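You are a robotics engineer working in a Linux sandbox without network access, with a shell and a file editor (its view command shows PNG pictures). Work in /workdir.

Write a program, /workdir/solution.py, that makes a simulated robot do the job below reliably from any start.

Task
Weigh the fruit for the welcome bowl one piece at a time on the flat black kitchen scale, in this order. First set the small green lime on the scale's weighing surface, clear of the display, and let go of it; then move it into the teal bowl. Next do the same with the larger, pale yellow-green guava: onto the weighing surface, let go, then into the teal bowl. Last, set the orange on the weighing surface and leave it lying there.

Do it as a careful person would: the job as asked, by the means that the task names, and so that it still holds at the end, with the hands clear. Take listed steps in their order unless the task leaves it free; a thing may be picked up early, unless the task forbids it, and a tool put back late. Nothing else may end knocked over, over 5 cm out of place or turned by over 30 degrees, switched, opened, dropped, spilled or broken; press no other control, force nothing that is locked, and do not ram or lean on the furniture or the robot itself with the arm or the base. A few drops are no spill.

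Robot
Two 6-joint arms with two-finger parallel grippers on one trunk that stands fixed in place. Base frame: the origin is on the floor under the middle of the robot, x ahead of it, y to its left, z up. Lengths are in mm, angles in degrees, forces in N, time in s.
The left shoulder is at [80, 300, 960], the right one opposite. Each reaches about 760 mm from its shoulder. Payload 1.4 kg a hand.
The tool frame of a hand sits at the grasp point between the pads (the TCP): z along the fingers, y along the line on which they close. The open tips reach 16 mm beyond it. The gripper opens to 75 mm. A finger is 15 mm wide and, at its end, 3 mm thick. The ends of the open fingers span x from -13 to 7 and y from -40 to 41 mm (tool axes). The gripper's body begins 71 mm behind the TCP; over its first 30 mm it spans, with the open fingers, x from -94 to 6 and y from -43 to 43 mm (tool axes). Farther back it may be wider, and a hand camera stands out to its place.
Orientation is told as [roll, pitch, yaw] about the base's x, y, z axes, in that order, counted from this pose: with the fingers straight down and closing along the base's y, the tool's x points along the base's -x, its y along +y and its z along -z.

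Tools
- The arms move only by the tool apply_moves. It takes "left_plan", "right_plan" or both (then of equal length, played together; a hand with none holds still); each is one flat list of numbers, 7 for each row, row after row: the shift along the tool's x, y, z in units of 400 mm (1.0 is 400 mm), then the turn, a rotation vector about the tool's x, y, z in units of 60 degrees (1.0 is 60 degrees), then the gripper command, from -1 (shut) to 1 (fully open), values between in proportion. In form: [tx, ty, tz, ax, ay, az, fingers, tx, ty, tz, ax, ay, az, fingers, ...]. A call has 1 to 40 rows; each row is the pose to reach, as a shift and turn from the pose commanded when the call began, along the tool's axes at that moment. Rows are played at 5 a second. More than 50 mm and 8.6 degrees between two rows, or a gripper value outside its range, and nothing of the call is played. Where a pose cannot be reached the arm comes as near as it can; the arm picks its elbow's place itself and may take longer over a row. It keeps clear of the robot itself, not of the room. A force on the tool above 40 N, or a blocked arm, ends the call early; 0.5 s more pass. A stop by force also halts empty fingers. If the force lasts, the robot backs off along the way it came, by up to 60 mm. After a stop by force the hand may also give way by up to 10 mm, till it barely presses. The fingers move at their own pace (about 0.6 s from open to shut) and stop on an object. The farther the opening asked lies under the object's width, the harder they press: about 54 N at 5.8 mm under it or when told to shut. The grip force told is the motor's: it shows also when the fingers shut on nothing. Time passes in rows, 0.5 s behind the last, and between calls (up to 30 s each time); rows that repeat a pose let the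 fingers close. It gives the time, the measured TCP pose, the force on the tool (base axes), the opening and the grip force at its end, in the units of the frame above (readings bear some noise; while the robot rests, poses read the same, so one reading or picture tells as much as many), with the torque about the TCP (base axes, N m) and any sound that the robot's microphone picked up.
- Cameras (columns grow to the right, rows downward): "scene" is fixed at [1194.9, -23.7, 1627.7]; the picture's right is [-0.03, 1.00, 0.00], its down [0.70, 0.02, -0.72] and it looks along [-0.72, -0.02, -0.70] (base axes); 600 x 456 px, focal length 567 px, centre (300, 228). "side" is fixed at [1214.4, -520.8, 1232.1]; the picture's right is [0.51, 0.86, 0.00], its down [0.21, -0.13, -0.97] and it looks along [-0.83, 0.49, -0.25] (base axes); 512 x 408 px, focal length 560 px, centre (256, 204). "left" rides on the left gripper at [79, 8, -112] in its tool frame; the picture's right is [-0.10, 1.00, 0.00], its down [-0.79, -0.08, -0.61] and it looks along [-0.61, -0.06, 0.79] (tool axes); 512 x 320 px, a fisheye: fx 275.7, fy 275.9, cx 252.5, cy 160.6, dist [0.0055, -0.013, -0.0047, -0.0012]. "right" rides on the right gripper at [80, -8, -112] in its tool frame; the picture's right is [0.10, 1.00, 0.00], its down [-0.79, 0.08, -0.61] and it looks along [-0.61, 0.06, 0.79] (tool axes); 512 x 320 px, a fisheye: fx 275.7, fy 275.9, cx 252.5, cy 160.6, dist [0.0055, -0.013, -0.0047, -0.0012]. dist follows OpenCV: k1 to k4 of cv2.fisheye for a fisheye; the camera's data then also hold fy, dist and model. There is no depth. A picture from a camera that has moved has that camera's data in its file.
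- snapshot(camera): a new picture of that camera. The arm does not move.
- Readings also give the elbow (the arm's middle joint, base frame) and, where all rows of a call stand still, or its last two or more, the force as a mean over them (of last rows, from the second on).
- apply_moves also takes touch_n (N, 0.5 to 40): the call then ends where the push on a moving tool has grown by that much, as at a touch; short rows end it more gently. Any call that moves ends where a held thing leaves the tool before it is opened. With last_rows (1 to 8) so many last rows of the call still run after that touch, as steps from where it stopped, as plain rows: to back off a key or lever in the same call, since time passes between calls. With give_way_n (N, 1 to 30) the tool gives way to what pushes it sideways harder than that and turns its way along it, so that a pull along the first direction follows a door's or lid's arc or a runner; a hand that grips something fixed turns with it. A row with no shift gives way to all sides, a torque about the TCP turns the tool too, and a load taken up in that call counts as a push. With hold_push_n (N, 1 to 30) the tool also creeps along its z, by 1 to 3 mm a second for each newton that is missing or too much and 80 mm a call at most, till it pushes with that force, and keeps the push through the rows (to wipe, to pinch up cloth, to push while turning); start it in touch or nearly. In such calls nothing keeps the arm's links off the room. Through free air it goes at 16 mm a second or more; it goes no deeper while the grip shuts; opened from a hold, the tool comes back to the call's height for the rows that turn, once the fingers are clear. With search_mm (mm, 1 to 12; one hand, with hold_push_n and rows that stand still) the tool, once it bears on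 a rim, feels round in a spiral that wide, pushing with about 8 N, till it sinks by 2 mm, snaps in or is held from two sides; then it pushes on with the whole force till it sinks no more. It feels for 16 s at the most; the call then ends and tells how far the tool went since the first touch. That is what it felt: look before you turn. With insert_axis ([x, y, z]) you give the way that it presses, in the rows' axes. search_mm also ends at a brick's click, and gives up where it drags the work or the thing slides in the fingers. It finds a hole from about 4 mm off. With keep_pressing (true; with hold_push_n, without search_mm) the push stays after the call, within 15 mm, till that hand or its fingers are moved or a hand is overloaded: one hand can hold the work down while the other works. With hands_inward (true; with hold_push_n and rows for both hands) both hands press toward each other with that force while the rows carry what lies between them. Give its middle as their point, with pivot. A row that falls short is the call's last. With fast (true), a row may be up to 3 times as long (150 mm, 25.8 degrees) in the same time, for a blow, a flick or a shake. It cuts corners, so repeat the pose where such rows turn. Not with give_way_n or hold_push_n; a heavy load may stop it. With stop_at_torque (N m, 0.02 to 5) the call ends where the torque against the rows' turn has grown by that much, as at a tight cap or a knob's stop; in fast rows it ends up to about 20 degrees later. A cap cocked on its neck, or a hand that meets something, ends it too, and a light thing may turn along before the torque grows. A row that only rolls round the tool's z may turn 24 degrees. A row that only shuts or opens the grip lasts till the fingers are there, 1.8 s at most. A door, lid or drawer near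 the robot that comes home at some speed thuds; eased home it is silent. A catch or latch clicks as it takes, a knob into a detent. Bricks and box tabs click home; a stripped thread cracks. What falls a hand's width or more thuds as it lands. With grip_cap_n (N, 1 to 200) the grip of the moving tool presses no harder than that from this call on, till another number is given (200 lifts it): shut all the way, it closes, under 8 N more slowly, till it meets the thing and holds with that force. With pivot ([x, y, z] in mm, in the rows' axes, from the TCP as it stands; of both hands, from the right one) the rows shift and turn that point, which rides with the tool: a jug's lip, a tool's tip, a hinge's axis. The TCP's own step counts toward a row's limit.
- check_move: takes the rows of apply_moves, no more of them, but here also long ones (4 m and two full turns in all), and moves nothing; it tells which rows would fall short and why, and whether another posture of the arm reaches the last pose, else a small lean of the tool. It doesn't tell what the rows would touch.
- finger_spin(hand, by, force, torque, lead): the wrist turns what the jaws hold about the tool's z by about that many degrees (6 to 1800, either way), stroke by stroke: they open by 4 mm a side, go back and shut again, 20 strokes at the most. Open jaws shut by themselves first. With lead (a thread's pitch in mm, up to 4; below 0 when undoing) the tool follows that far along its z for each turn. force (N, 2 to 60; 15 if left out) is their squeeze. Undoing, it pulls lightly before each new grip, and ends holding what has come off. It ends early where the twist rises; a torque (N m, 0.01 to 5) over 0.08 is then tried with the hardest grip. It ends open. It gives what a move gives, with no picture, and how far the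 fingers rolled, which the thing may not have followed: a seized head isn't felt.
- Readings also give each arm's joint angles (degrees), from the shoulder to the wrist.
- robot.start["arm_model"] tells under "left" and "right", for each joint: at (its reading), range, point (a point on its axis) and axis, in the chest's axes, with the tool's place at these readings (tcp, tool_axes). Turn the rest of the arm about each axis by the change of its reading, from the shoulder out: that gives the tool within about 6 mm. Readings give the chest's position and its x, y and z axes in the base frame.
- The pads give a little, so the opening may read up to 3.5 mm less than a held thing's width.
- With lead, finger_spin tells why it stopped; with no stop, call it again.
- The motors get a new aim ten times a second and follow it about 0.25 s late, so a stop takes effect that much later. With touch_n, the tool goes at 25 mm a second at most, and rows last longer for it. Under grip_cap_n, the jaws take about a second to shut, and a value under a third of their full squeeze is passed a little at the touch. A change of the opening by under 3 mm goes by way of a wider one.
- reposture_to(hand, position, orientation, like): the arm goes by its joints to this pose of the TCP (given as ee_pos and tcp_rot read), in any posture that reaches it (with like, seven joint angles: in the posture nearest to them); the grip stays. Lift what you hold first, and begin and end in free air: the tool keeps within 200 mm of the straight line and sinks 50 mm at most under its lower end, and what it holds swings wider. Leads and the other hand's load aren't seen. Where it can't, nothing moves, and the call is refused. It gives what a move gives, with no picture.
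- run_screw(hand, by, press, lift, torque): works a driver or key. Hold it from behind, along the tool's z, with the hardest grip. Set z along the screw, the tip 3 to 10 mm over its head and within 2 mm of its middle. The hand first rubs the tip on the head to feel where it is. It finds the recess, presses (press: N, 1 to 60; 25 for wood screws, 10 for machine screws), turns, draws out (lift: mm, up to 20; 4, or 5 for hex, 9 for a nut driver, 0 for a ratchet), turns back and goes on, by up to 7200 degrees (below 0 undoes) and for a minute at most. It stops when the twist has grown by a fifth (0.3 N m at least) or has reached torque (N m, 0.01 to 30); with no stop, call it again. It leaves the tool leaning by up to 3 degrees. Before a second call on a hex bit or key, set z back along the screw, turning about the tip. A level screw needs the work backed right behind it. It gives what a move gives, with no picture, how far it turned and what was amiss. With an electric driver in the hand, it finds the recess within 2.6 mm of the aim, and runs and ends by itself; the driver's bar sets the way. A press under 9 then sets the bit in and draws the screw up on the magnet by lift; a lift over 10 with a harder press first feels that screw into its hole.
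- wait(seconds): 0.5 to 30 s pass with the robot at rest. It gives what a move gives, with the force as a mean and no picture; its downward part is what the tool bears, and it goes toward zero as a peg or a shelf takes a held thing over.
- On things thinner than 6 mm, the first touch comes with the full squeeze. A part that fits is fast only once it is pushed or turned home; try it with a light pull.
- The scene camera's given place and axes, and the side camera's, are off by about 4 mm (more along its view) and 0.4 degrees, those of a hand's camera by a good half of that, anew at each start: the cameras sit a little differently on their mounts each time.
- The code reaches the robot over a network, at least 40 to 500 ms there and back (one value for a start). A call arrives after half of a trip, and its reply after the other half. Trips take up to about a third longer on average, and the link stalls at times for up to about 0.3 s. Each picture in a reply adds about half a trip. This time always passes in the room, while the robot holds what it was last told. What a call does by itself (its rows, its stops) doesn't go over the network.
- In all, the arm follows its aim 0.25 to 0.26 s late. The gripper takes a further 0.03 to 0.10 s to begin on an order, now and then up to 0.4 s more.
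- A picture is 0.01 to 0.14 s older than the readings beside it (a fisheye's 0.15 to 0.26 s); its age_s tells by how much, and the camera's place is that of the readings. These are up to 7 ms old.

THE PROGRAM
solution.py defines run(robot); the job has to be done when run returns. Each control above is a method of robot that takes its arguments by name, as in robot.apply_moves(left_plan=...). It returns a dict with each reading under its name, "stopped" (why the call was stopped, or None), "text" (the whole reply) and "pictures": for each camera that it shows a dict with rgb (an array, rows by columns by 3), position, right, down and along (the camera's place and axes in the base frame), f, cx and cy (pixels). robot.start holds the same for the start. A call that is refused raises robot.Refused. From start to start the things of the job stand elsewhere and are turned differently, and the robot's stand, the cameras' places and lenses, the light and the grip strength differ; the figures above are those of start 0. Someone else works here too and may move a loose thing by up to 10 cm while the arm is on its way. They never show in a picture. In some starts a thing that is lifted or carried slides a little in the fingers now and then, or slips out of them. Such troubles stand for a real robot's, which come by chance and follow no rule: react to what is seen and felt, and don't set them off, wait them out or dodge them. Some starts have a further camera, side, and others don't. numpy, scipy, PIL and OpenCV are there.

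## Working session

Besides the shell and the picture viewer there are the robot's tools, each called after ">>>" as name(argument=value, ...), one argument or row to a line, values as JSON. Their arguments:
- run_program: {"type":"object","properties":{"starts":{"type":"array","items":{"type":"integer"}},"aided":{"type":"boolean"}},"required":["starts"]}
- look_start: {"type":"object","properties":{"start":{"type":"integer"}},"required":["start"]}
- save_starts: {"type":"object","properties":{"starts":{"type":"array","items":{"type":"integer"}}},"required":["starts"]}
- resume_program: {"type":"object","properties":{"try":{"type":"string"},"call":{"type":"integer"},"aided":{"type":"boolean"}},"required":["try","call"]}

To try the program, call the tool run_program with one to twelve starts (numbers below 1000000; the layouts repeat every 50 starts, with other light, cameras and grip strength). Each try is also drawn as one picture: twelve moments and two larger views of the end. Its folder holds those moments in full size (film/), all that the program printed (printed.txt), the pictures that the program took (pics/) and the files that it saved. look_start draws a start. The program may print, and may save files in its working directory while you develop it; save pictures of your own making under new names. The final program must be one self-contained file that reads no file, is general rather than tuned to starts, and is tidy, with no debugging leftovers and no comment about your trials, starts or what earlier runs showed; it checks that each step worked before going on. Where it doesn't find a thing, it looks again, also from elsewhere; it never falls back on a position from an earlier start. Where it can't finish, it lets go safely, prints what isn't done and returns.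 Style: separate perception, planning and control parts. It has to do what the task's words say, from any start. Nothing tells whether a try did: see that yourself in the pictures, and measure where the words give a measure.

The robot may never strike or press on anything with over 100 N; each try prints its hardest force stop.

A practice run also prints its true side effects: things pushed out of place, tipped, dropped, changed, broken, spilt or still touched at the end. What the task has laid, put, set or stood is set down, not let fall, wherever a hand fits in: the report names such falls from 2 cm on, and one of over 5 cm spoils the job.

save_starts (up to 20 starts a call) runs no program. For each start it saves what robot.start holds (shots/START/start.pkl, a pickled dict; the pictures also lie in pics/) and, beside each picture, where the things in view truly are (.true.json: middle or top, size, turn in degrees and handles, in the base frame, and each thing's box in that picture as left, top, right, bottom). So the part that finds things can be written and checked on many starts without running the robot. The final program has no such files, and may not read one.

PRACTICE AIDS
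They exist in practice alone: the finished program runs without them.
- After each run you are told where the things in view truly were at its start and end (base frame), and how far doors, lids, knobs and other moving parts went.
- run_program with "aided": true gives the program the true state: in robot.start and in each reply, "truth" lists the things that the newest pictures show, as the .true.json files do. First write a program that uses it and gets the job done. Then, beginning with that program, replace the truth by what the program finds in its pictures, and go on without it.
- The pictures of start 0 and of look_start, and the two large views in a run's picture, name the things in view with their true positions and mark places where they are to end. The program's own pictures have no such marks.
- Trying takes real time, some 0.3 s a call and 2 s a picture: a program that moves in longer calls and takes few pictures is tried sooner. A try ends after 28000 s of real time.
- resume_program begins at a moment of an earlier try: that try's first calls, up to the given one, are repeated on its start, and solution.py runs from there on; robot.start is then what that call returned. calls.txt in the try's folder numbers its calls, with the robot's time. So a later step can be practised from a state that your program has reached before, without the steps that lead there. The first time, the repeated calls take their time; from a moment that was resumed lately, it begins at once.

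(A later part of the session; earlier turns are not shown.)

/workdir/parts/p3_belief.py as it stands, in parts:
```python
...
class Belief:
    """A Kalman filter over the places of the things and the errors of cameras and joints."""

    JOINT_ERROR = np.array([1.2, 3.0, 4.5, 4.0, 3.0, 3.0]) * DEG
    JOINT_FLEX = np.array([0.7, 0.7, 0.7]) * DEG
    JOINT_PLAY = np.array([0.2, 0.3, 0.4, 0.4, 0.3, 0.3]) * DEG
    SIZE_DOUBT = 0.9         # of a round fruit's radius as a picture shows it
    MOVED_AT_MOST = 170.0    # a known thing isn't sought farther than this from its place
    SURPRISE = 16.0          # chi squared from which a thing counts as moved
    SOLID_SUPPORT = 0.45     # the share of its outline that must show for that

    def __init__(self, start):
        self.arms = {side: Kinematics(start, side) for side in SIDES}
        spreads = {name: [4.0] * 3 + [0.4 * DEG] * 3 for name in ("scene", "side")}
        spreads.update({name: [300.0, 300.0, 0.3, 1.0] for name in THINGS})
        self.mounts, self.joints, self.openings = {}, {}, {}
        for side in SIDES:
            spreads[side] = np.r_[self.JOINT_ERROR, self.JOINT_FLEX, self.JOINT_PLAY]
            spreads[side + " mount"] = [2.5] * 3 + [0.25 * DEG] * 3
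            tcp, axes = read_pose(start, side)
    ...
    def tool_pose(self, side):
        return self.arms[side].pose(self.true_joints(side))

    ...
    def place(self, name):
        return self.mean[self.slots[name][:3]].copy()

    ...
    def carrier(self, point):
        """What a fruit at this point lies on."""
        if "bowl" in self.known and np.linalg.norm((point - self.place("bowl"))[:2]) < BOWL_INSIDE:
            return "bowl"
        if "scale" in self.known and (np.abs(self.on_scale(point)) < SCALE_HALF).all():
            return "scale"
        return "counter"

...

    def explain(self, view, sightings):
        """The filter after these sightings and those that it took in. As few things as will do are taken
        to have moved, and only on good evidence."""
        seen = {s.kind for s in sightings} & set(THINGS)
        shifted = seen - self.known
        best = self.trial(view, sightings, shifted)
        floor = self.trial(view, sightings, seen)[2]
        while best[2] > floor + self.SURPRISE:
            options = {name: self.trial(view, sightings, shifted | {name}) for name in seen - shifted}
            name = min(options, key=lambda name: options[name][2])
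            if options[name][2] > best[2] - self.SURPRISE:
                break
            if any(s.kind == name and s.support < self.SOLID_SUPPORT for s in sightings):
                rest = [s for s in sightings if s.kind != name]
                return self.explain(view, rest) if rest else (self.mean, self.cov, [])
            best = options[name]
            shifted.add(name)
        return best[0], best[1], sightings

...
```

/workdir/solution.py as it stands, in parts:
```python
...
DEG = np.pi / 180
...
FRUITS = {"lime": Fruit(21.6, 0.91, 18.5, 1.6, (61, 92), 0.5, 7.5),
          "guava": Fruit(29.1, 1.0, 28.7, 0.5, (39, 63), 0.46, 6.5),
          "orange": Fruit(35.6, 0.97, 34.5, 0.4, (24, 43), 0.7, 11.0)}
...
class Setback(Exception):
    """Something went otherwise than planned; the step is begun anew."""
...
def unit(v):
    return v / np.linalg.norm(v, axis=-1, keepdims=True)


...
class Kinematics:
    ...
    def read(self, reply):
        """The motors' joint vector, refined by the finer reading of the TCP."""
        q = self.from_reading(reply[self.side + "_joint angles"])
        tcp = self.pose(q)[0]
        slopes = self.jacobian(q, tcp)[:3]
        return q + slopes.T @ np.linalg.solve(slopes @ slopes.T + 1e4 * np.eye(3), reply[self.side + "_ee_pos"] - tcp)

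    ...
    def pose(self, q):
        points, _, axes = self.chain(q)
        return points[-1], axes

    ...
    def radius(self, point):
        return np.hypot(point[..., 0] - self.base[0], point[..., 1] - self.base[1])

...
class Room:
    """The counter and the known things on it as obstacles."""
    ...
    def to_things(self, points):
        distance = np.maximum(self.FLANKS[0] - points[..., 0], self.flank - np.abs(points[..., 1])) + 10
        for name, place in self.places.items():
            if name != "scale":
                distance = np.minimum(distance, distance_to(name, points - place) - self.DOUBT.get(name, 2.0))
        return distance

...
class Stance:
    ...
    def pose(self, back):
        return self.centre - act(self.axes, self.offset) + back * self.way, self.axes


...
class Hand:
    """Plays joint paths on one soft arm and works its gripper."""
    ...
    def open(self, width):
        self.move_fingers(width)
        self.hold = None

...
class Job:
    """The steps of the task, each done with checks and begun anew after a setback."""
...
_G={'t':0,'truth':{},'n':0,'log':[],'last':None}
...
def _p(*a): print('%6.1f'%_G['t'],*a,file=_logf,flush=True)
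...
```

View /workdir/view/b.png

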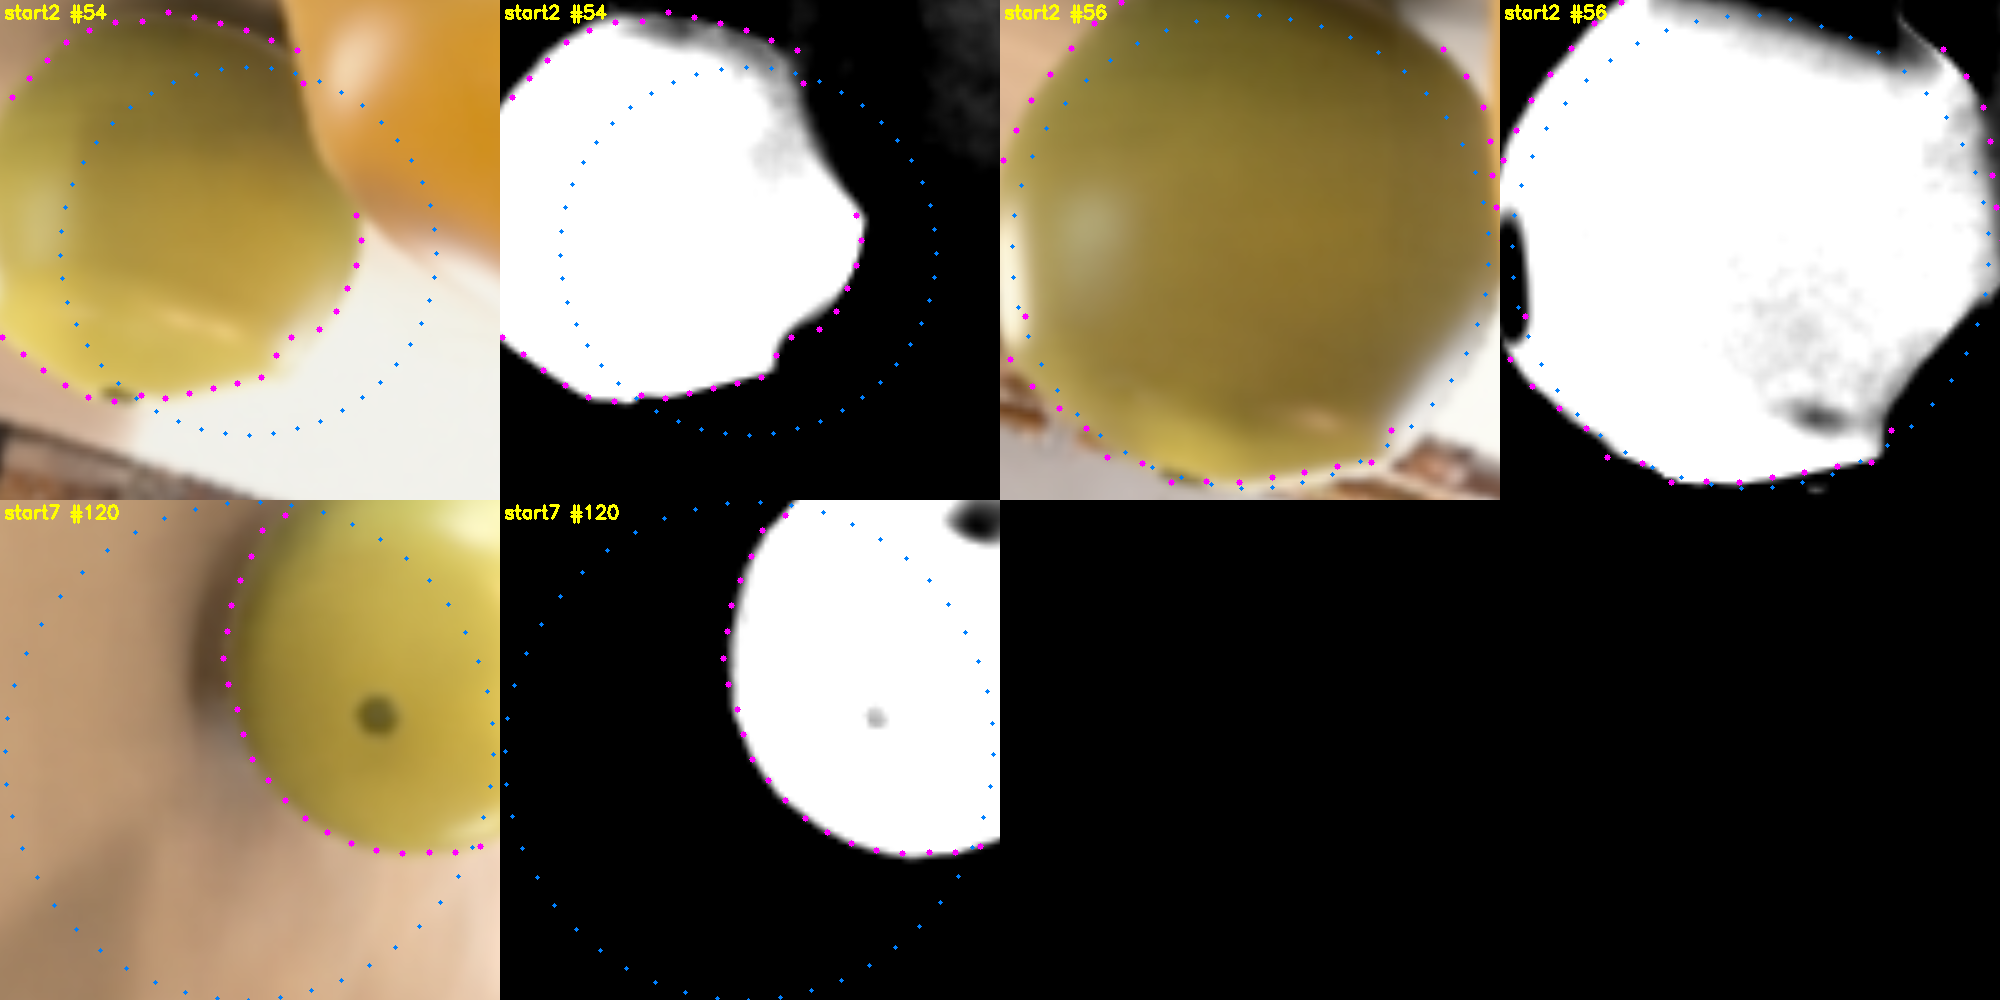

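```bash
cd /workdir && python3 - <<'E'
p='parts/p3_belief.py';s=open(p).read()
s=s.replace('''    SOLID_SUPPORT = 0.45     # the share of its outline that must show for that
''','''    SOLID_SUPPORT = 0.45     # the share of its outline that must show for that
    GRAZING = 27 * DEG       # seen from lower than this, only a fruit can be told to have moved
''')
s=s.replace('''            if any(s.kind == name and s.support < self.SOLID_SUPPORT for s in sightings):
''','''            if not any(s.kind == name and self.is_solid(view, s) for s in sightings):
''')
s=s.replace('''    def explain(self, view, sightings):''','''    def is_solid(self, view, s):
        from_above = unit(view.position - s.origin)[2] > np.sin(self.GRAZING)
        return s.support >= self.SOLID_SUPPORT and (from_above or s.kind in FRUITS)

    def explain(self, view, sightings):''')
open(p,'w').write(s)
E
cat > inject_tail.py <<'E'


# ---------------------------------------------------------------- INJECTION (tests only)
_I={}
def _due(kind):
    _I['count'][kind]=_I['count'].get(kind,0)+1
    return _I['count'][kind] in _I['plan'].get(kind,())
_play0=Hand.play
def _play(h,aims):
    if h.hold and np.linalg.norm(np.subtract(*h.arm.pose(aims[[0,-1]])[0]))>110 and _due('slip'):
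        k=int(_I['rng'].integers(2,len(aims)-2));_play0(h,aims[:k]);print('INJECT slip of %s at %.0f s'%(h.hold.name,_G['t']),(h.belief.tool_pose(h.side)[0]).round());_p('INJECT slip')
        h.fingers=1.0;_play0(h,np.tile(h.aim,(2,1)));h.fingers=-1.0;_play0(h,np.tile(h.aim,(1,1)))
        raise Setback('injected: the held thing left the tool')
    return _play0(h,aims)
Hand.play=_play
def _shift(j,name):
    b=j.belief
    for _ in range(200):
        a=_I['rng'].uniform(0,7);d=np.array([np.cos(a),np.sin(a),0])*_I['rng'].uniform(40,100);p=b.place(name)+d
        if name in FRUITS:
            if p[0]<430 or min(k.radius(p) for k in b.arms.values())>690 or Room(b,[name]).to_things(p)<FRUITS[name].radius+25 or b.carrier(p)!=b.carrier(p-d): continue
        elif p[0]<470 or p[0]>740 or name=='scale' and d[0]>10 or name=='bowl' and d[0]<-10: continue
        b.mean[b.slots[name][:3]]=p;print('INJECT move of %s at %.0f s by'%(name,_G['t']),-d.round());_p('INJECT move',name,-d);return
_pick0=Job.pick
def _pick(j,name,target):
    if _due('move fruit'): _shift(j,name)
    return _pick0(j,name,target)
Job.pick=_pick
_put0=Job.put
def _put(j,h,target):
    if target!='counter' and _due('move target'): _shift(j,target)
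    return _put0(j,h,target)
Job.put=_put
_run1=run
def run(robot):
    rng=np.random.default_rng(int(robot.start['pictures']['scene']['rgb'].astype(int).sum()))
    _I.update(rng=rng,count={},plan={'slip':[int(rng.integers(1,6))],'move fruit':[int(rng.choice([1,3,5,6]))],'move target':[int(rng.integers(1,6))]})
    if rng.random()<0.5: robot.start['pictures'].pop('side',None);print('no side camera')
    _run1(robot)
E
cat build.sh; cat inject_tail.py > /dev/null; ./build.sh && cat inject_tail.py >> solution.py && python3 -m py_compile solution.py && cat mock.py | head -40
```

```text
#!/bin/bash
# build.sh [final]
cd /workdir
python - "$@" <<'P'
import glob,sys
s='\n\n'.join(open(f).read().rstrip('\n')+'\n' for f in sorted(glob.glob('parts/p*.py')))
if sys.argv[1:]!=['final']: s+=open('debug_tail.py').read()
for extra in sys.argv[1:]:
    if extra.endswith('.py'): s+=open(extra).read()
compile(s,'solution.py','exec');open('solution.py','w').write(s);print(len(s.split('\n')),'lines')
P
1745 lines
# toy world: exact kinematics, perfect perception; checks control flow and clearances
import glob,sys,time
for f in sorted(glob.glob('/workdir/parts/p[0-5]*.py')): exec(compile(open(f).read(),f,'exec'),globals())
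from data import shot
TN={'lime':'lime','guava':'guava','orange':'orange','bowl':'welcome fruit bowl','scale':'kitchen scale','bottle':'body lotion bottle'}
class Mock:
    class Refused(Exception): pass
    def __init__(s,n,seed=None):
        s.start,T=shot(n);s.arms={k:Kinematics(s.start,k) for k in SIDES}
        s.q={k:s.arms[k].read(s.start) for k in SIDES};s.w=dict.fromkeys(SIDES,75.);s.held={}
        s.P={n:np.array(T[TN[n]]['centre'],float) for n in THINGS if TN[n] in T};s.yaw=T['kitchen scale']['yaw']*DEG
        s.n=0;s.ev=[];s.rng=np.random.default_rng(seed) if seed is not None else None;s.low={}
    def reply(s,stopped=None):
        s.n+=1;r={'stopped':stopped,'text':''}
        for k in SIDES:
            r[k+'_joint angles']=s.arms[k].to_reading(s.q[k]);r[k+'_ee_pos']=s.arms[k].pose(s.q[k])[0];r[k+'_grip_width']=s.w[k];r[k+'_gripper_force']=4.*(k in s.held)
        return r
    def drop(s,k,why):
        n,off=s.held.pop(k);b=s.job.belief;c=b.carrier(s.P[n]);z=s.P[n][2]
        if c=='bowl':
            s.P[n]=s.P['bowl']+([25,0,0] if n=='lime' else [-18,8,0])
        s.P[n][2]=b.rest_height(n,s.P[n])[0];s.ev.append('%s %s %s %s fall%.0f'%(k[0],why,n,c,z-s.P[n][2]))
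    def apply_moves(s,grip_cap_n=None,**kw):
        (key,rows),=kw.items();k=key[:-5];rows=np.array(rows).reshape(-1,7);a=s.arms[k];o,F=a.pose(s.q[k]);assert len(rows)<=40
        last=(o,F)
        for r in rows:
            p,R=o+F@r[:3]*400,F@spin(r[3:6]*60*DEG)
            assert np.linalg.norm(p-last[0])<=50 and angle_between(R,last[1])<=8.6*DEG
            s.q[k]=a.solve(p,R);want=(r[6]+1)*37.5
            if k in s.held:
                n,off=s.held[k];s.P[n]=p+R@off
                if want>s.w[k]+1: s.drop(k,'put');s.w[k]=want
                elif s.rng is not None and s.rng.random()<.004: s.drop(k,'SLIP');s.w[k]=0;return s.reply('left the tool')
            else:
                for n in FRUITS:
                    off=(s.P[n]-p)@R;rad=FRUITS[n].radius
                    if want<2*rad-3<s.w[k] and np.abs(off).max()<14: s.held[k]=(n,off*[1,0,1]);want=2*rad-3
                    elif s.w[k]<5 and abs(off[1])<rad+5 and abs(off[0])<12 and -30<off[2]<16 and last[0][2]-s.P[n][2]<rad+8: s.P[n][:2]+=(p-last[0])[:2]/2
                s.w[k]=want
            b=s.job.belief
```

>>> run_program(
  starts=[150,203,608,1111,2214,3317,4420,5524,6626,900034],
  aided=true,
)

```text
start 150: the program ran to its end; ended at 265 s after 143 calls; force stops 0; side effects: none; picture: runs/022_start150/film.png
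truly, at the start (base frame, mm): lime middle [522.0, 175.0, 893.0], turned 92.0 degrees; kitchen scale pan top [500.0, -9.0, 893.0], turned 180.0 degrees; welcome fruit bowl middle [716.0, 14.0, 906.0], turned 173.0 degrees; guava middle [596.0, -195.0, 904.0], turned -155.0 degrees; orange middle [484.0, -252.0, 909.0], turned -139.0 degrees; kitchen scale tare button middle [445.0, 95.0, 894.0], slid to -0.0 (shut 0.0, open 2.0); body lotion bottle middle [620.0, 180.0, 930.0], turned 75.0 degrees; kitchen scale middle [500.0, 9.0, 884.0], turned 180.0 degrees; gift basket middle [700.0, 429.0, 897.0], turned 94.0 degrees; rose wine bottle middle [648.0, -522.0, 1036.0], turned 122.0 degrees
truly, at the end (base frame, mm): lime middle [752.0, 19.0, 900.0], turned 53.0 degrees; kitchen scale pan top [500.0, -9.0, 893.0], turned -180.0 degrees; welcome fruit bowl middle [716.0, 14.0, 906.0], turned 173.0 degrees; guava middle [712.0, -22.0, 909.0], turned -170.0 degrees; orange middle [506.0, -12.0, 927.0], turned -113.0 degrees; kitchen scale tare button middle [445.0, 95.0, 894.0], slid to -0.0 (shut 0.0, open 2.0); body lotion bottle middle [620.0, 180.0, 930.0], turned 75.0 degrees; kitchen scale middle [500.0, 9.0, 884.0], turned -180.0 degrees; rose wine bottle middle [648.0, -522.0, 1036.0], turned 122.0 degrees; gift basket middle [700.0, 429.0, 897.0], turned 94.0 degrees
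truly, parts that move: kitchen scale tare button slides from 0 (shut) to 2 (open) mm: -0 at the start, -0 to -0 on the way, -0 at the end; bowl drawer slides from 0 (shut) to 425 (open) mm: 0 at the start, 0 to 0 on the way, 0 at the end; gadget top drawer slides from 0 (shut) to 425 (open) mm: 0 at the start, 0 to 0 on the way, 0 at the end
INJECT move of guava at 99 s by [-56. -20.  -0.]
INJECT move of scale at 126 s by [13. 90. -0.]
INJECT slip of guava at 127 s [ 575. -200.  941.]
setback at 134 s: injected: the held thing left the tool
Done: the lime and the guava are weighed and in the bowl, and the orange lies on the scale.
robot time 264 s, real 710 s, cpu 62 s, calls 143

start 203: the program ran to its end; ended at 291 s after 144 calls; force stops 0; side effects: none; picture: runs/022_start203/film.png
truly, at the start (base frame, mm): lime middle [518.0, 217.0, 893.0], turned 106.0 degrees; kitchen scale pan top [535.0, 12.0, 893.0], turned 180.0 degrees; welcome fruit bowl middle [735.0, 30.0, 906.0], turned -10.0 degrees; guava middle [748.0, -280.0, 904.0], turned -34.0 degrees; orange middle [547.0, -275.0, 909.0], turned 59.0 degrees; kitchen scale tare button middle [480.0, 116.0, 894.0], slid to -0.0 (shut 0.0, open 2.0); body lotion bottle middle [620.0, 230.0, 930.0], turned 75.0 degrees; kitchen scale middle [535.0, 30.0, 884.0], turned 180.0 degrees; rose wine bottle middle [648.0, -472.0, 1036.0], turned 122.0 degrees
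truly, at the end (base frame, mm): lime middle [775.0, 16.0, 900.0], turned 48.0 degrees; kitchen scale pan top [535.0, 12.0, 893.0], turned -180.0 degrees; welcome fruit bowl middle [735.0, 30.0, 906.0], turned -10.0 degrees; guava middle [725.0, 28.0, 908.0], turned 31.0 degrees; orange middle [540.0, 16.0, 927.0], turned 93.0 degrees; kitchen scale tare button middle [480.0, 116.0, 894.0], slid to -0.0 (shut 0.0, open 2.0); body lotion bottle middle [620.0, 230.0, 930.0], turned 75.0 degrees; kitchen scale middle [535.0, 30.0, 884.0], turned -180.0 degrees; rose wine bottle middle [648.0, -472.0, 1036.0], turned 122.0 degrees
truly, parts that move: kitchen scale tare button slides from 0 (shut) to 2 (open) mm: -0 at the start, -0 to -0 on the way, -0 at the end; gadget top drawer slides from 0 (shut) to 425 (open) mm: 0 at the start, 0 to 0 on the way, 0 at the end; bowl drawer slides from 0 (shut) to 425 (open) mm: 0 at the start, 0 to 0 on the way, 0 at the end; bottle drawer slides from 0 (shut) to 425 (open) mm: 0 at the start, 0 to 0 on the way, 0 at the end
no side camera
INJECT move of scale at 46 s by [ -2. -97.  -0.]
INJECT slip of lime at 48 s [504. 200. 936.]
setback at 55 s: injected: the held thing left the tool
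INJECT move of lime at 102 s by [40. 27. -0.]
Done: the lime and the guava are weighed and in the bowl, and the orange lies on the scale.
robot time 291 s, real 772 s, cpu 57 s, calls 144

start 608: the program ran to its end; ended at 273 s after 139 calls; force stops 0; side effects: lime was let fall 3 cm into its place; picture: runs/022_start608/film.png
truly, at the start (base frame, mm): lime middle [495.0, 244.0, 893.0], turned -154.0 degrees; kitchen scale pan top [500.0, -28.0, 893.0], turned 180.0 degrees; welcome fruit bowl middle [734.0, -23.0, 906.0], turned -167.0 degrees; guava middle [621.0, -266.0, 904.0], turned 51.0 degrees; orange middle [515.0, -206.0, 909.0], turned 32.0 degrees; kitchen scale tare button middle [445.0, 76.0, 894.0], slid to -0.0 (shut 0.0, open 2.0); body lotion bottle middle [620.0, 230.0, 930.0], turned 75.0 degrees; kitchen scale middle [500.0, -10.0, 884.0], turned 180.0 degrees; rose wine bottle middle [648.0, -472.0, 1036.0], turned 122.0 degrees; gift basket middle [700.0, 410.0, 897.0], turned 94.0 degrees; coffee bag middle [620.0, 620.0, 937.0], turned 75.0 degrees
truly, at the end (base frame, mm): lime middle [775.0, -15.0, 902.0], turned 141.0 degrees; kitchen scale pan top [500.0, -28.0, 893.0], turned -180.0 degrees; welcome fruit bowl middle [734.0, -23.0, 906.0], turned -167.0 degrees; guava middle [698.0, -38.0, 908.0], turned 106.0 degrees; orange middle [502.0, -28.0, 927.0], turned 57.0 degrees; kitchen scale tare button middle [445.0, 76.0, 894.0], slid to -0.0 (shut 0.0, open 2.0); body lotion bottle middle [620.0, 230.0, 930.0], turned 75.0 degrees; kitchen scale middle [500.0, -10.0, 884.0], turned -180.0 degrees; rose wine bottle middle [648.0, -472.0, 1036.0], turned 122.0 degrees; gift basket middle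 [700.0, 410.0, 897.0], turned 94.0 degrees
truly, parts that move: kitchen scale tare button slides from 0 (shut) to 2 (open) mm: -0 at the start, -0 to -0 on the way, -0 at the end; bowl drawer slides from 0 (shut) to 425 (open) mm: 0 at the start, 0 to 0 on the way, 0 at the end; gadget top drawer slides from 0 (shut) to 425 (open) mm: 0 at the start, 0 to 0 on the way, 0 at the end; bottle drawer slides from 0 (shut) to 425 (open) mm: 0 at the start, 0 to 0 on the way, 0 at the end
no side camera
INJECT move of scale at 128 s by [15. 48. -0.]
INJECT slip of guava at 173 s [549. -44. 992.]
setback at 179 s: injected: the held thing left the tool
INJECT move of guava at 179 s by [-5. 44. -0.]
Done: the lime and the guava are weighed and in the bowl, and the orange lies on the scale.
robot time 273 s, real 724 s, cpu 59 s, calls 139

start 1111: the program ran to its end; ended at 293 s after 156 calls; force stops 0; side effects: none; picture: runs/022_start1111/film.png
truly, at the start (base frame, mm): lime middle [509.0, 246.0, 893.0], turned 107.0 degrees; kitchen scale pan top [527.0, -88.0, 893.0], turned 180.0 degrees; welcome fruit bowl middle [738.0, -16.0, 906.0], turned 1.0 degrees; guava middle [775.0, -332.0, 904.0], turned 135.0 degrees; orange middle [562.0, -345.0, 909.0], turned 2.0 degrees; kitchen scale middle [527.0, -70.0, 884.0], turned 180.0 degrees; kitchen scale tare button middle [472.0, 16.0, 894.0], slid to -0.0 (shut 0.0, open 2.0); body lotion bottle middle [620.0, 130.0, 930.0], turned 75.0 degrees; gift basket middle [727.0, 350.0, 897.0], turned 94.0 degrees; coffee bag middle [647.0, 560.0, 937.0], turned 75.0 degrees
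truly, at the end (base frame, mm): lime middle [779.0, -27.0, 902.0], turned 35.0 degrees; kitchen scale pan top [527.0, -88.0, 893.0], turned -180.0 degrees; welcome fruit bowl middle [738.0, -16.0, 906.0], turned 1.0 degrees; guava middle [697.0, -31.0, 910.0], turned 161.0 degrees; orange middle [530.0, -87.0, 927.0], turned 29.0 degrees; kitchen scale middle [527.0, -70.0, 884.0], turned -180.0 degrees; kitchen scale tare button middle [472.0, 16.0, 894.0], slid to -0.0 (shut 0.0, open 2.0); body lotion bottle middle [620.0, 130.0, 930.0], turned 75.0 degrees; coffee bag middle [647.0, 560.0, 937.0], turned 75.0 degrees; rose wine bottle middle [648.0, -572.0, 1036.0], turned 122.0 degrees; gift basket middle [727.0, 350.0, 897.0], turned 94.0 degrees
truly, parts that move: kitchen scale tare button slides from 0 (shut) to 2 (open) mm: -0 at the start, -0 to -0 on the way, -0 at the end; bowl drawer slides from 0 (shut) to 425 (open) mm: 0 at the start, 0 to 0 on the way, 0 at the end; gadget top drawer slides from 0 (shut) to 425 (open) mm: 0 at the start, 0 to 0 on the way, 0 at the end; bottle drawer slides from 0 (shut) to 425 (open) mm: 0 at the start, 0 to 0 on the way, 0 at the end
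no side camera
INJECT slip of lime at 48 s [530. -65. 973.]
setback at 55 s: injected: the held thing left the tool
INJECT move of bowl at 125 s by [ 5. 51. -0.]
roll at 146 s
INJECT move of guava at 207 s by [-60.   6.  -0.]
Done: the lime and the guava are weighed and in the bowl, and the orange lies on the scale.
robot time 293 s, real 798 s, cpu 58 s, calls 156

start 2214: the program ran to its end; ended at 259 s after 139 calls; force stops 0; side effects: none; picture: runs/022_start2214/film.png
truly, at the start (base frame, mm): lime middle [526.0, 174.0, 893.0], turned -73.0 degrees; kitchen scale pan top [500.0, -17.0, 893.0], turned 180.0 degrees; welcome fruit bowl middle [747.0, 46.0, 906.0], turned 86.0 degrees; guava middle [653.0, -278.0, 904.0], turned -22.0 degrees; orange middle [480.0, -229.0, 909.0], turned 93.0 degrees; kitchen scale tare button middle [445.0, 87.0, 894.0], slid to -0.0 (shut 0.0, open 2.0); body lotion bottle middle [620.0, 230.0, 930.0], turned 75.0 degrees; kitchen scale middle [500.0, 1.0, 884.0], turned 180.0 degrees; rose wine bottle middle [648.0, -472.0, 1036.0], turned 122.0 degrees; gift basket middle [700.0, 421.0, 897.0], turned 94.0 degrees
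truly, at the end (base frame, mm): lime middle [760.0, 22.0, 900.0], turned -133.0 degrees; kitchen scale pan top [500.0, -17.0, 893.0], turned -180.0 degrees; welcome fruit bowl middle [747.0, 46.0, 906.0], turned 86.0 degrees; guava middle [772.0, 76.0, 908.0], turned 166.0 degrees; orange middle [502.0, -14.0, 927.0], turned 118.0 degrees; kitchen scale tare button middle [445.0, 87.0, 894.0], slid to -0.0 (shut 0.0, open 2.0); body lotion bottle middle [620.0, 230.0, 930.0], turned 75.0 degrees; kitchen scale middle [500.0, 1.0, 884.0], turned -180.0 degrees; rose wine bottle middle [648.0, -472.0, 1036.0], turned 122.0 degrees; gift basket middle [700.0, 421.0, 897.0], turned 94.0 degrees
truly, parts that move: kitchen scale tare button slides from 0 (shut) to 2 (open) mm: -0 at the start, -0 to -0 on the way, -0 at the end; gadget top drawer slides from 0 (shut) to 425 (open) mm: 0 at the start, 0 to 0 on the way, 0 at the end; bowl drawer slides from 0 (shut) to 425 (open) mm: 0 at the start, 0 to 0 on the way, 0 at the end; bottle drawer slides from 0 (shut) to 425 (open) mm: 0 at the start, 0 to 0 on the way, 0 at the end
INJECT move of lime at 23 s by [ 39. -78.  -0.]
INJECT move of scale at 121 s by [11. 75. -0.]
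INJECT slip of guava at 124 s [ 509. -117.  972.]
setback at 130 s: injected: the held thing left the tool
Done: the lime and the guava are weighed and in the bowl, and the orange lies on the scale.
robot time 258 s, real 693 s, cpu 58 s, calls 139

start 3317: the program ran to its end; ended at 277 s after 143 calls; force stops 0; side effects: none; picture: runs/022_start3317/film.png
truly, at the start (base frame, mm): lime middle [519.0, 235.0, 893.0], turned -51.0 degrees; kitchen scale pan top [500.0, -36.0, 893.0], turned 180.0 degrees; welcome fruit bowl middle [730.0, -27.0, 906.0], turned 96.0 degrees; guava middle [555.0, -196.0, 904.0], turned -78.0 degrees; orange middle [445.0, -243.0, 909.0], turned -46.0 degrees; kitchen scale tare button middle [445.0, 68.0, 894.0], slid to -0.0 (shut 0.0, open 2.0); body lotion bottle middle [620.0, 230.0, 930.0], turned 75.0 degrees; kitchen scale middle [500.0, -18.0, 884.0], turned 180.0 degrees; rose wine bottle middle [648.0, -472.0, 1036.0], turned 122.0 degrees; gift basket middle [700.0, 402.0, 897.0], turned 94.0 degrees; coffee bag middle [620.0, 612.0, 937.0], turned 75.0 degrees
truly, at the end (base frame, mm): lime middle [754.0, -57.0, 899.0], turned -59.0 degrees; kitchen scale pan top [500.0, -36.0, 893.0], turned -180.0 degrees; welcome fruit bowl middle [730.0, -27.0, 906.0], turned 96.0 degrees; guava middle [735.0, 1.0, 909.0], turned -46.0 degrees; orange middle [504.0, -35.0, 927.0], turned -21.0 degrees; kitchen scale tare button middle [445.0, 68.0, 894.0], slid to -0.0 (shut 0.0, open 2.0); body lotion bottle middle [620.0, 230.0, 930.0], turned 75.0 degrees; kitchen scale middle [500.0, -18.0, 884.0], turned -180.0 degrees; rose wine bottle middle [648.0, -472.0, 1036.0], turned 122.0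 degrees; gift basket middle [700.0, 402.0, 897.0], turned 94.0 degrees; coffee bag middle [620.0, 612.0, 937.0], turned 75.0 degrees
truly, parts that move: kitchen scale tare button slides from 0 (shut) to 2 (open) mm: -0 at the start, -0 to -0 on the way, -0 at the end; bowl drawer slides from 0 (shut) to 425 (open) mm: 0 at the start, 0 to 0 on the way, 0 at the end; gadget top drawer slides from 0 (shut) to 425 (open) mm: 0 at the start, 0 to 0 on the way, 0 at the end; bottle drawer slides from 0 (shut) to 425 (open) mm: 0 at the start, 0 to 0 on the way, 0 at the end
INJECT slip of lime at 96 s [563. -38. 988.]
setback at 103 s: injected: the held thing left the tool
INJECT move of bowl at 208 s by [-11.  43.  -0.]
INJECT move of orange at 229 s by [-44. -36.  -0.]
Done: the lime and the guava are weighed and in the bowl, and the orange lies on the scale.
robot time 277 s, real 756 s, cpu 67 s, calls 143

start 4420: the program ran to its end; ended at 274 s after 134 calls; force stops 0; side effects: none; picture: runs/022_start4420/film.png
truly, at the start (base frame, mm): lime middle [514.0, 223.0, 893.0], turned 37.0 degrees; kitchen scale pan top [500.0, -74.0, 893.0], turned 180.0 degrees; welcome fruit bowl middle [729.0, -8.0, 906.0], turned 13.0 degrees; guava middle [681.0, -239.0, 904.0], turned -162.0 degrees; orange middle [436.0, -302.0, 909.0], turned -87.0 degrees; kitchen scale tare button middle [445.0, 30.0, 894.0], slid to -0.0 (shut 0.0, open 2.0); kitchen scale middle [500.0, -56.0, 884.0], turned 180.0 degrees; body lotion bottle middle [620.0, 180.0, 930.0], turned 75.0 degrees; gift basket middle [700.0, 364.0, 897.0], turned 94.0 degrees; coffee bag middle [620.0, 574.0, 937.0], turned 75.0 degrees; rose wine bottle middle [648.0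, -522.0, 1036.0], turned 122.0 degrees
truly, at the end (base frame, mm): lime middle [718.0, 14.0, 902.0], turned -41.0 degrees; kitchen scale pan top [500.0, -74.0, 893.0], turned -180.0 degrees; welcome fruit bowl middle [729.0, -8.0, 906.0], turned 13.0 degrees; guava middle [724.0, -36.0, 908.0], turned -123.0 degrees; orange middle [505.0, -74.0, 927.0], turned -59.0 degrees; kitchen scale tare button middle [445.0, 30.0, 894.0], slid to -0.0 (shut 0.0, open 2.0); kitchen scale middle [500.0, -56.0, 884.0], turned -180.0 degrees; body lotion bottle middle [620.0, 180.0, 930.0], turned 75.0 degrees; rose wine bottle middle [648.0, -522.0, 1036.0], turned 122.0 degrees; gift basket middle [700.0, 364.0, 897.0], turned 94.0 degrees; coffee bag middle [620.0, 574.0, 937.0], turned 75.0 degrees
truly, parts that move: kitchen scale tare button slides from 0 (shut) to 2 (open) mm: -0 at the start, -0 to -0 on the way, -0 at the end; bowl drawer slides from 0 (shut) to 425 (open) mm: 0 at the start, 0 to 0 on the way, 0 at the end; gadget top drawer slides from 0 (shut) to 425 (open) mm: 0 at the start, 0 to 0 on the way, 0 at the end; bottle drawer slides from 0 (shut) to 425 (open) mm: 0 at the start, 0 to 0 on the way, 0 at the end
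no side camera
INJECT move of orange at 196 s by [-54.   4.  -0.]
INJECT move of scale at 219 s by [ 24. -81.  -0.]
INJECT slip of orange at 221 s [ 438. -252.  948.]
setback at 225 s: injected: the held thing left the tool
Done: the lime and the guava are weighed and in the bowl, and the orange lies on the scale.
robot time 273 s, real 712 s, cpu 58 s, calls 134

start 5524: the program ran to its end; ended at 344 s after 183 calls; force stops 0; side effects: none; picture: runs/022_start5524/film.png
truly, at the start (base frame, mm): lime middle [415.0, 256.0, 893.0], turned -95.0 degrees; kitchen scale pan top [500.0, -27.0, 893.0], turned 180.0 degrees; welcome fruit bowl middle [711.0, -35.0, 906.0], turned -96.0 degrees; guava middle [789.0, -263.0, 904.0], turned 11.0 degrees; orange middle [590.0, -269.0, 909.0], turned -16.0 degrees; coffee bag middle [620.0, 621.0, 937.0], turned 75.0 degrees; kitchen scale middle [500.0, -9.0, 884.0], turned 180.0 degrees; gift basket middle [700.0, 411.0, 897.0], turned 94.0 degrees; body lotion bottle middle [620.0, 230.0, 930.0], turned 75.0 degrees; rose wine bottle middle [648.0, -472.0, 1036.0], turned 122.0 degrees; bowl drawer middle [665.0, 512.0, 640.0], slid to 0.0 (shut 0.0, open 425.0); kitchen scale tare button middle [445.0, 77.0, 894.0], slid to -0.0 (shut 0.0, open 2.0); wrapped papaya gift soap middle [790.0, 601.0, 885.0], turned -165.0 degrees
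truly, at the end (base frame, mm): lime middle [754.0, -28.0, 901.0], turned -49.0 degrees; kitchen scale pan top [500.0, -27.0, 893.0], turned -180.0 degrees; welcome fruit bowl middle [711.0, -35.0, 906.0], turned -96.0 degrees; guava middle [667.0, -36.0, 908.0], turned 95.0 degrees; orange middle [504.0, -22.0, 927.0], turned 12.0 degrees; kitchen scale tare button middle [445.0, 77.0, 894.0], slid to -0.0 (shut 0.0, open 2.0); body lotion bottle middle [620.0, 230.0, 930.0], turned 75.0 degrees; kitchen scale middle [500.0, -9.0, 884.0], turned -180.0 degrees; rose wine bottle middle [648.0, -472.0, 1036.0], turned 122.0 degrees; gift basket middle [700.0, 411.0, 897.0], turned 94.0 degrees
truly, parts that move: bowl drawer slides from 0 (shut) to 425 (open) mm: 0 at the start, 0 to 0 on the way, 0 at the end; kitchen scale tare button slides from 0 (shut) to 2 (open) mm: -0 at the start, -0 to -0 on the way, -0 at the end; gadget top drawer slides from 0 (shut) to 425 (open) mm: 0 at the start, 0 to 0 on the way, 0 at the end
no side camera
INJECT move of lime at 34 s by [-80.  26.  -0.]
setback at 103 s: the lime has moved
roll at 149 s
roll at 176 s
INJECT move of bowl at 248 s by [-6. 57. -0.]
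INJECT slip of guava at 251 s [503. -39. 978.]
setback at 258 s: injected: the held thing left the tool
Done: the lime and the guava are weighed and in the bowl, and the orange lies on the scale.
robot time 344 s, real 907 s, cpu 80 s, calls 183

start 6626: the program ran to its end; ended at 314 s after 152 calls; force stops 0; side effects: none; picture: runs/022_start6626/film.png
truly, at the start (base frame, mm): lime middle [441.0, 284.0, 893.0], turned 109.0 degrees; kitchen scale pan top [472.0, -38.0, 893.0], turned 180.0 degrees; welcome fruit bowl middle [693.0, -28.0, 906.0], turned 9.0 degrees; guava middle [689.0, -222.0, 904.0], turned 158.0 degrees; orange middle [496.0, -326.0, 909.0], turned -38.0 degrees; coffee bag middle [592.0, 610.0, 937.0], turned 75.0 degrees; kitchen scale middle [472.0, -20.0, 884.0], turned 180.0 degrees; gift basket middle [672.0, 400.0, 897.0], turned 94.0 degrees; kitchen scale tare button middle [417.0, 66.0, 894.0], slid to -0.0 (shut 0.0, open 2.0); bowl drawer middle [665.0, 462.0, 640.0], slid to 0.0 (shut 0.0, open 425.0); wrapped papaya gift soap middle [762.0, 590.0, 885.0], turned -165.0 degrees; body lotion bottle middle [620.0, 180.0, 930.0], turned 75.0 degrees; rose wine bottle middle [648.0, -522.0, 1036.0], turned 122.0 degrees
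truly, at the end (base frame, mm): lime middle [723.0, -53.0, 899.0], turned 56.0 degrees; kitchen scale pan top [472.0, -38.0, 893.0], turned -180.0 degrees; welcome fruit bowl middle [693.0, -28.0, 906.0], turned 9.0 degrees; guava middle [671.0, -26.0, 908.0], turned 153.0 degrees; orange middle [476.0, -33.0, 927.0], turned -2.0 degrees; kitchen scale tare button middle [417.0, 66.0, 894.0], slid to -0.0 (shut 0.0, open 2.0); body lotion bottle middle [620.0, 180.0, 930.0], turned 75.0 degrees; kitchen scale middle [472.0, -20.0, 884.0], turned -180.0 degrees; gift basket middle [672.0, 400.0, 897.0], turned 94.0 degrees; rose wine bottle middle [648.0, -522.0, 1036.0], turned 122.0 degrees; coffee bag middle [592.0, 610.0, 937.0], turned 75.0 degrees
truly, parts that move: kitchen scale tare button slides from 0 (shut) to 2 (open) mm: -0 at the start, -0 to -0 on the way, -0 at the end; bowl drawer slides from 0 (shut) to 425 (open) mm: 0 at the start, 0 to 0 on the way, 0 at the end; gadget top drawer slides from 0 (shut) to 425 (open) mm: 0 at the start, 0 to 0 on the way, 0 at the end; bottle drawer slides from 0 (shut) to 425 (open) mm: 0 at the start, 0 to 0 on the way, 0 at the end
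no side camera
INJECT move of lime at 30 s by [  6. -47.  -0.]
INJECT move of bowl at 99 s by [-28.  84.  -0.]
INJECT slip of lime at 130 s [ 602. -126.  990.]
setback at 136 s: injected: the held thing left the tool
Done: the lime and the guava are weighed and in the bowl, and the orange lies on the scale.
robot time 313 s, real 835 s, cpu 73 s, calls 152

start 900034: the program ran to its end; ended at 269 s after 140 calls; force stops 0; side effects: none; picture: runs/022_start900034/film.png
truly, at the start (base frame, mm): lime middle [544.0, 196.0, 893.0], turned 156.0 degrees; kitchen scale pan top [500.0, -31.0, 893.0], turned 180.0 degrees; welcome fruit bowl middle [738.0, 37.0, 906.0], turned -155.0 degrees; guava middle [697.0, -175.0, 904.0], turned 22.0 degrees; orange middle [511.0, -226.0, 909.0], turned -122.0 degrees; kitchen scale tare button middle [445.0, 73.0, 894.0], slid to -0.0 (shut 0.0, open 2.0); body lotion bottle middle [620.0, 230.0, 930.0], turned 75.0 degrees; kitchen scale middle [500.0, -13.0, 884.0], turned 180.0 degrees; rose wine bottle middle [648.0, -472.0, 1036.0], turned 122.0 degrees; gift basket middle [700.0, 407.0, 897.0], turned 94.0 degrees; coffee bag middle [620.0, 617.0, 937.0], turned 75.0 degrees
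truly, at the end (base frame, mm): lime middle [843.0, -19.0, 902.0], turned 75.0 degrees; kitchen scale pan top [500.0, -31.0, 893.0], turned -180.0 degrees; welcome fruit bowl middle [809.0, -8.0, 906.0], turned -155.0 degrees; guava middle [817.0, 30.0, 909.0], turned -123.0 degrees; orange middle [502.0, -31.0, 927.0], turned -101.0 degrees; kitchen scale tare button middle [445.0, 73.0, 894.0], slid to -0.0 (shut 0.0, open 2.0); body lotion bottle middle [620.0, 230.0, 930.0], turned 75.0 degrees; kitchen scale middle [500.0, -13.0, 884.0], turned -180.0 degrees; rose wine bottle middle [648.0, -472.0, 1036.0], turned 122.0 degrees; gift basket middle [700.0, 407.0, 897.0], turned 94.0 degrees; coffee bag middle [620.0, 617.0, 937.0], turned 75.0 degrees
truly, parts that move: kitchen scale tare button slides from 0 (shut) to 2 (open) mm: -0 at the start, -0 to -0 on the way, -0 at the end; gadget top drawer slides from 0 (shut) to 425 (open) mm: 0 at the start, 0 to 0 on the way, 0 at the end; bowl drawer slides from 0 (shut) to 425 (open) mm: 0 at the start, 0 to 0 on the way, 0 at the end; bottle drawer slides from 0 (shut) to 425 (open) mm: 0 at the start, 0 to 0 on the way, 0 at the end
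no side camera
INJECT move of lime at 25 s by [-29.  77.  -0.]
INJECT slip of lime at 92 s [632.  57. 996.]
setback at 99 s: injected: the held thing left the tool
INJECT move of bowl at 123 s by [ 2. 71. -0.]
Done: the lime and the guava are weighed and in the bowl, and the orange lies on the scale.
robot time 268 s, real 719 s, cpu 60 s, calls 140
```

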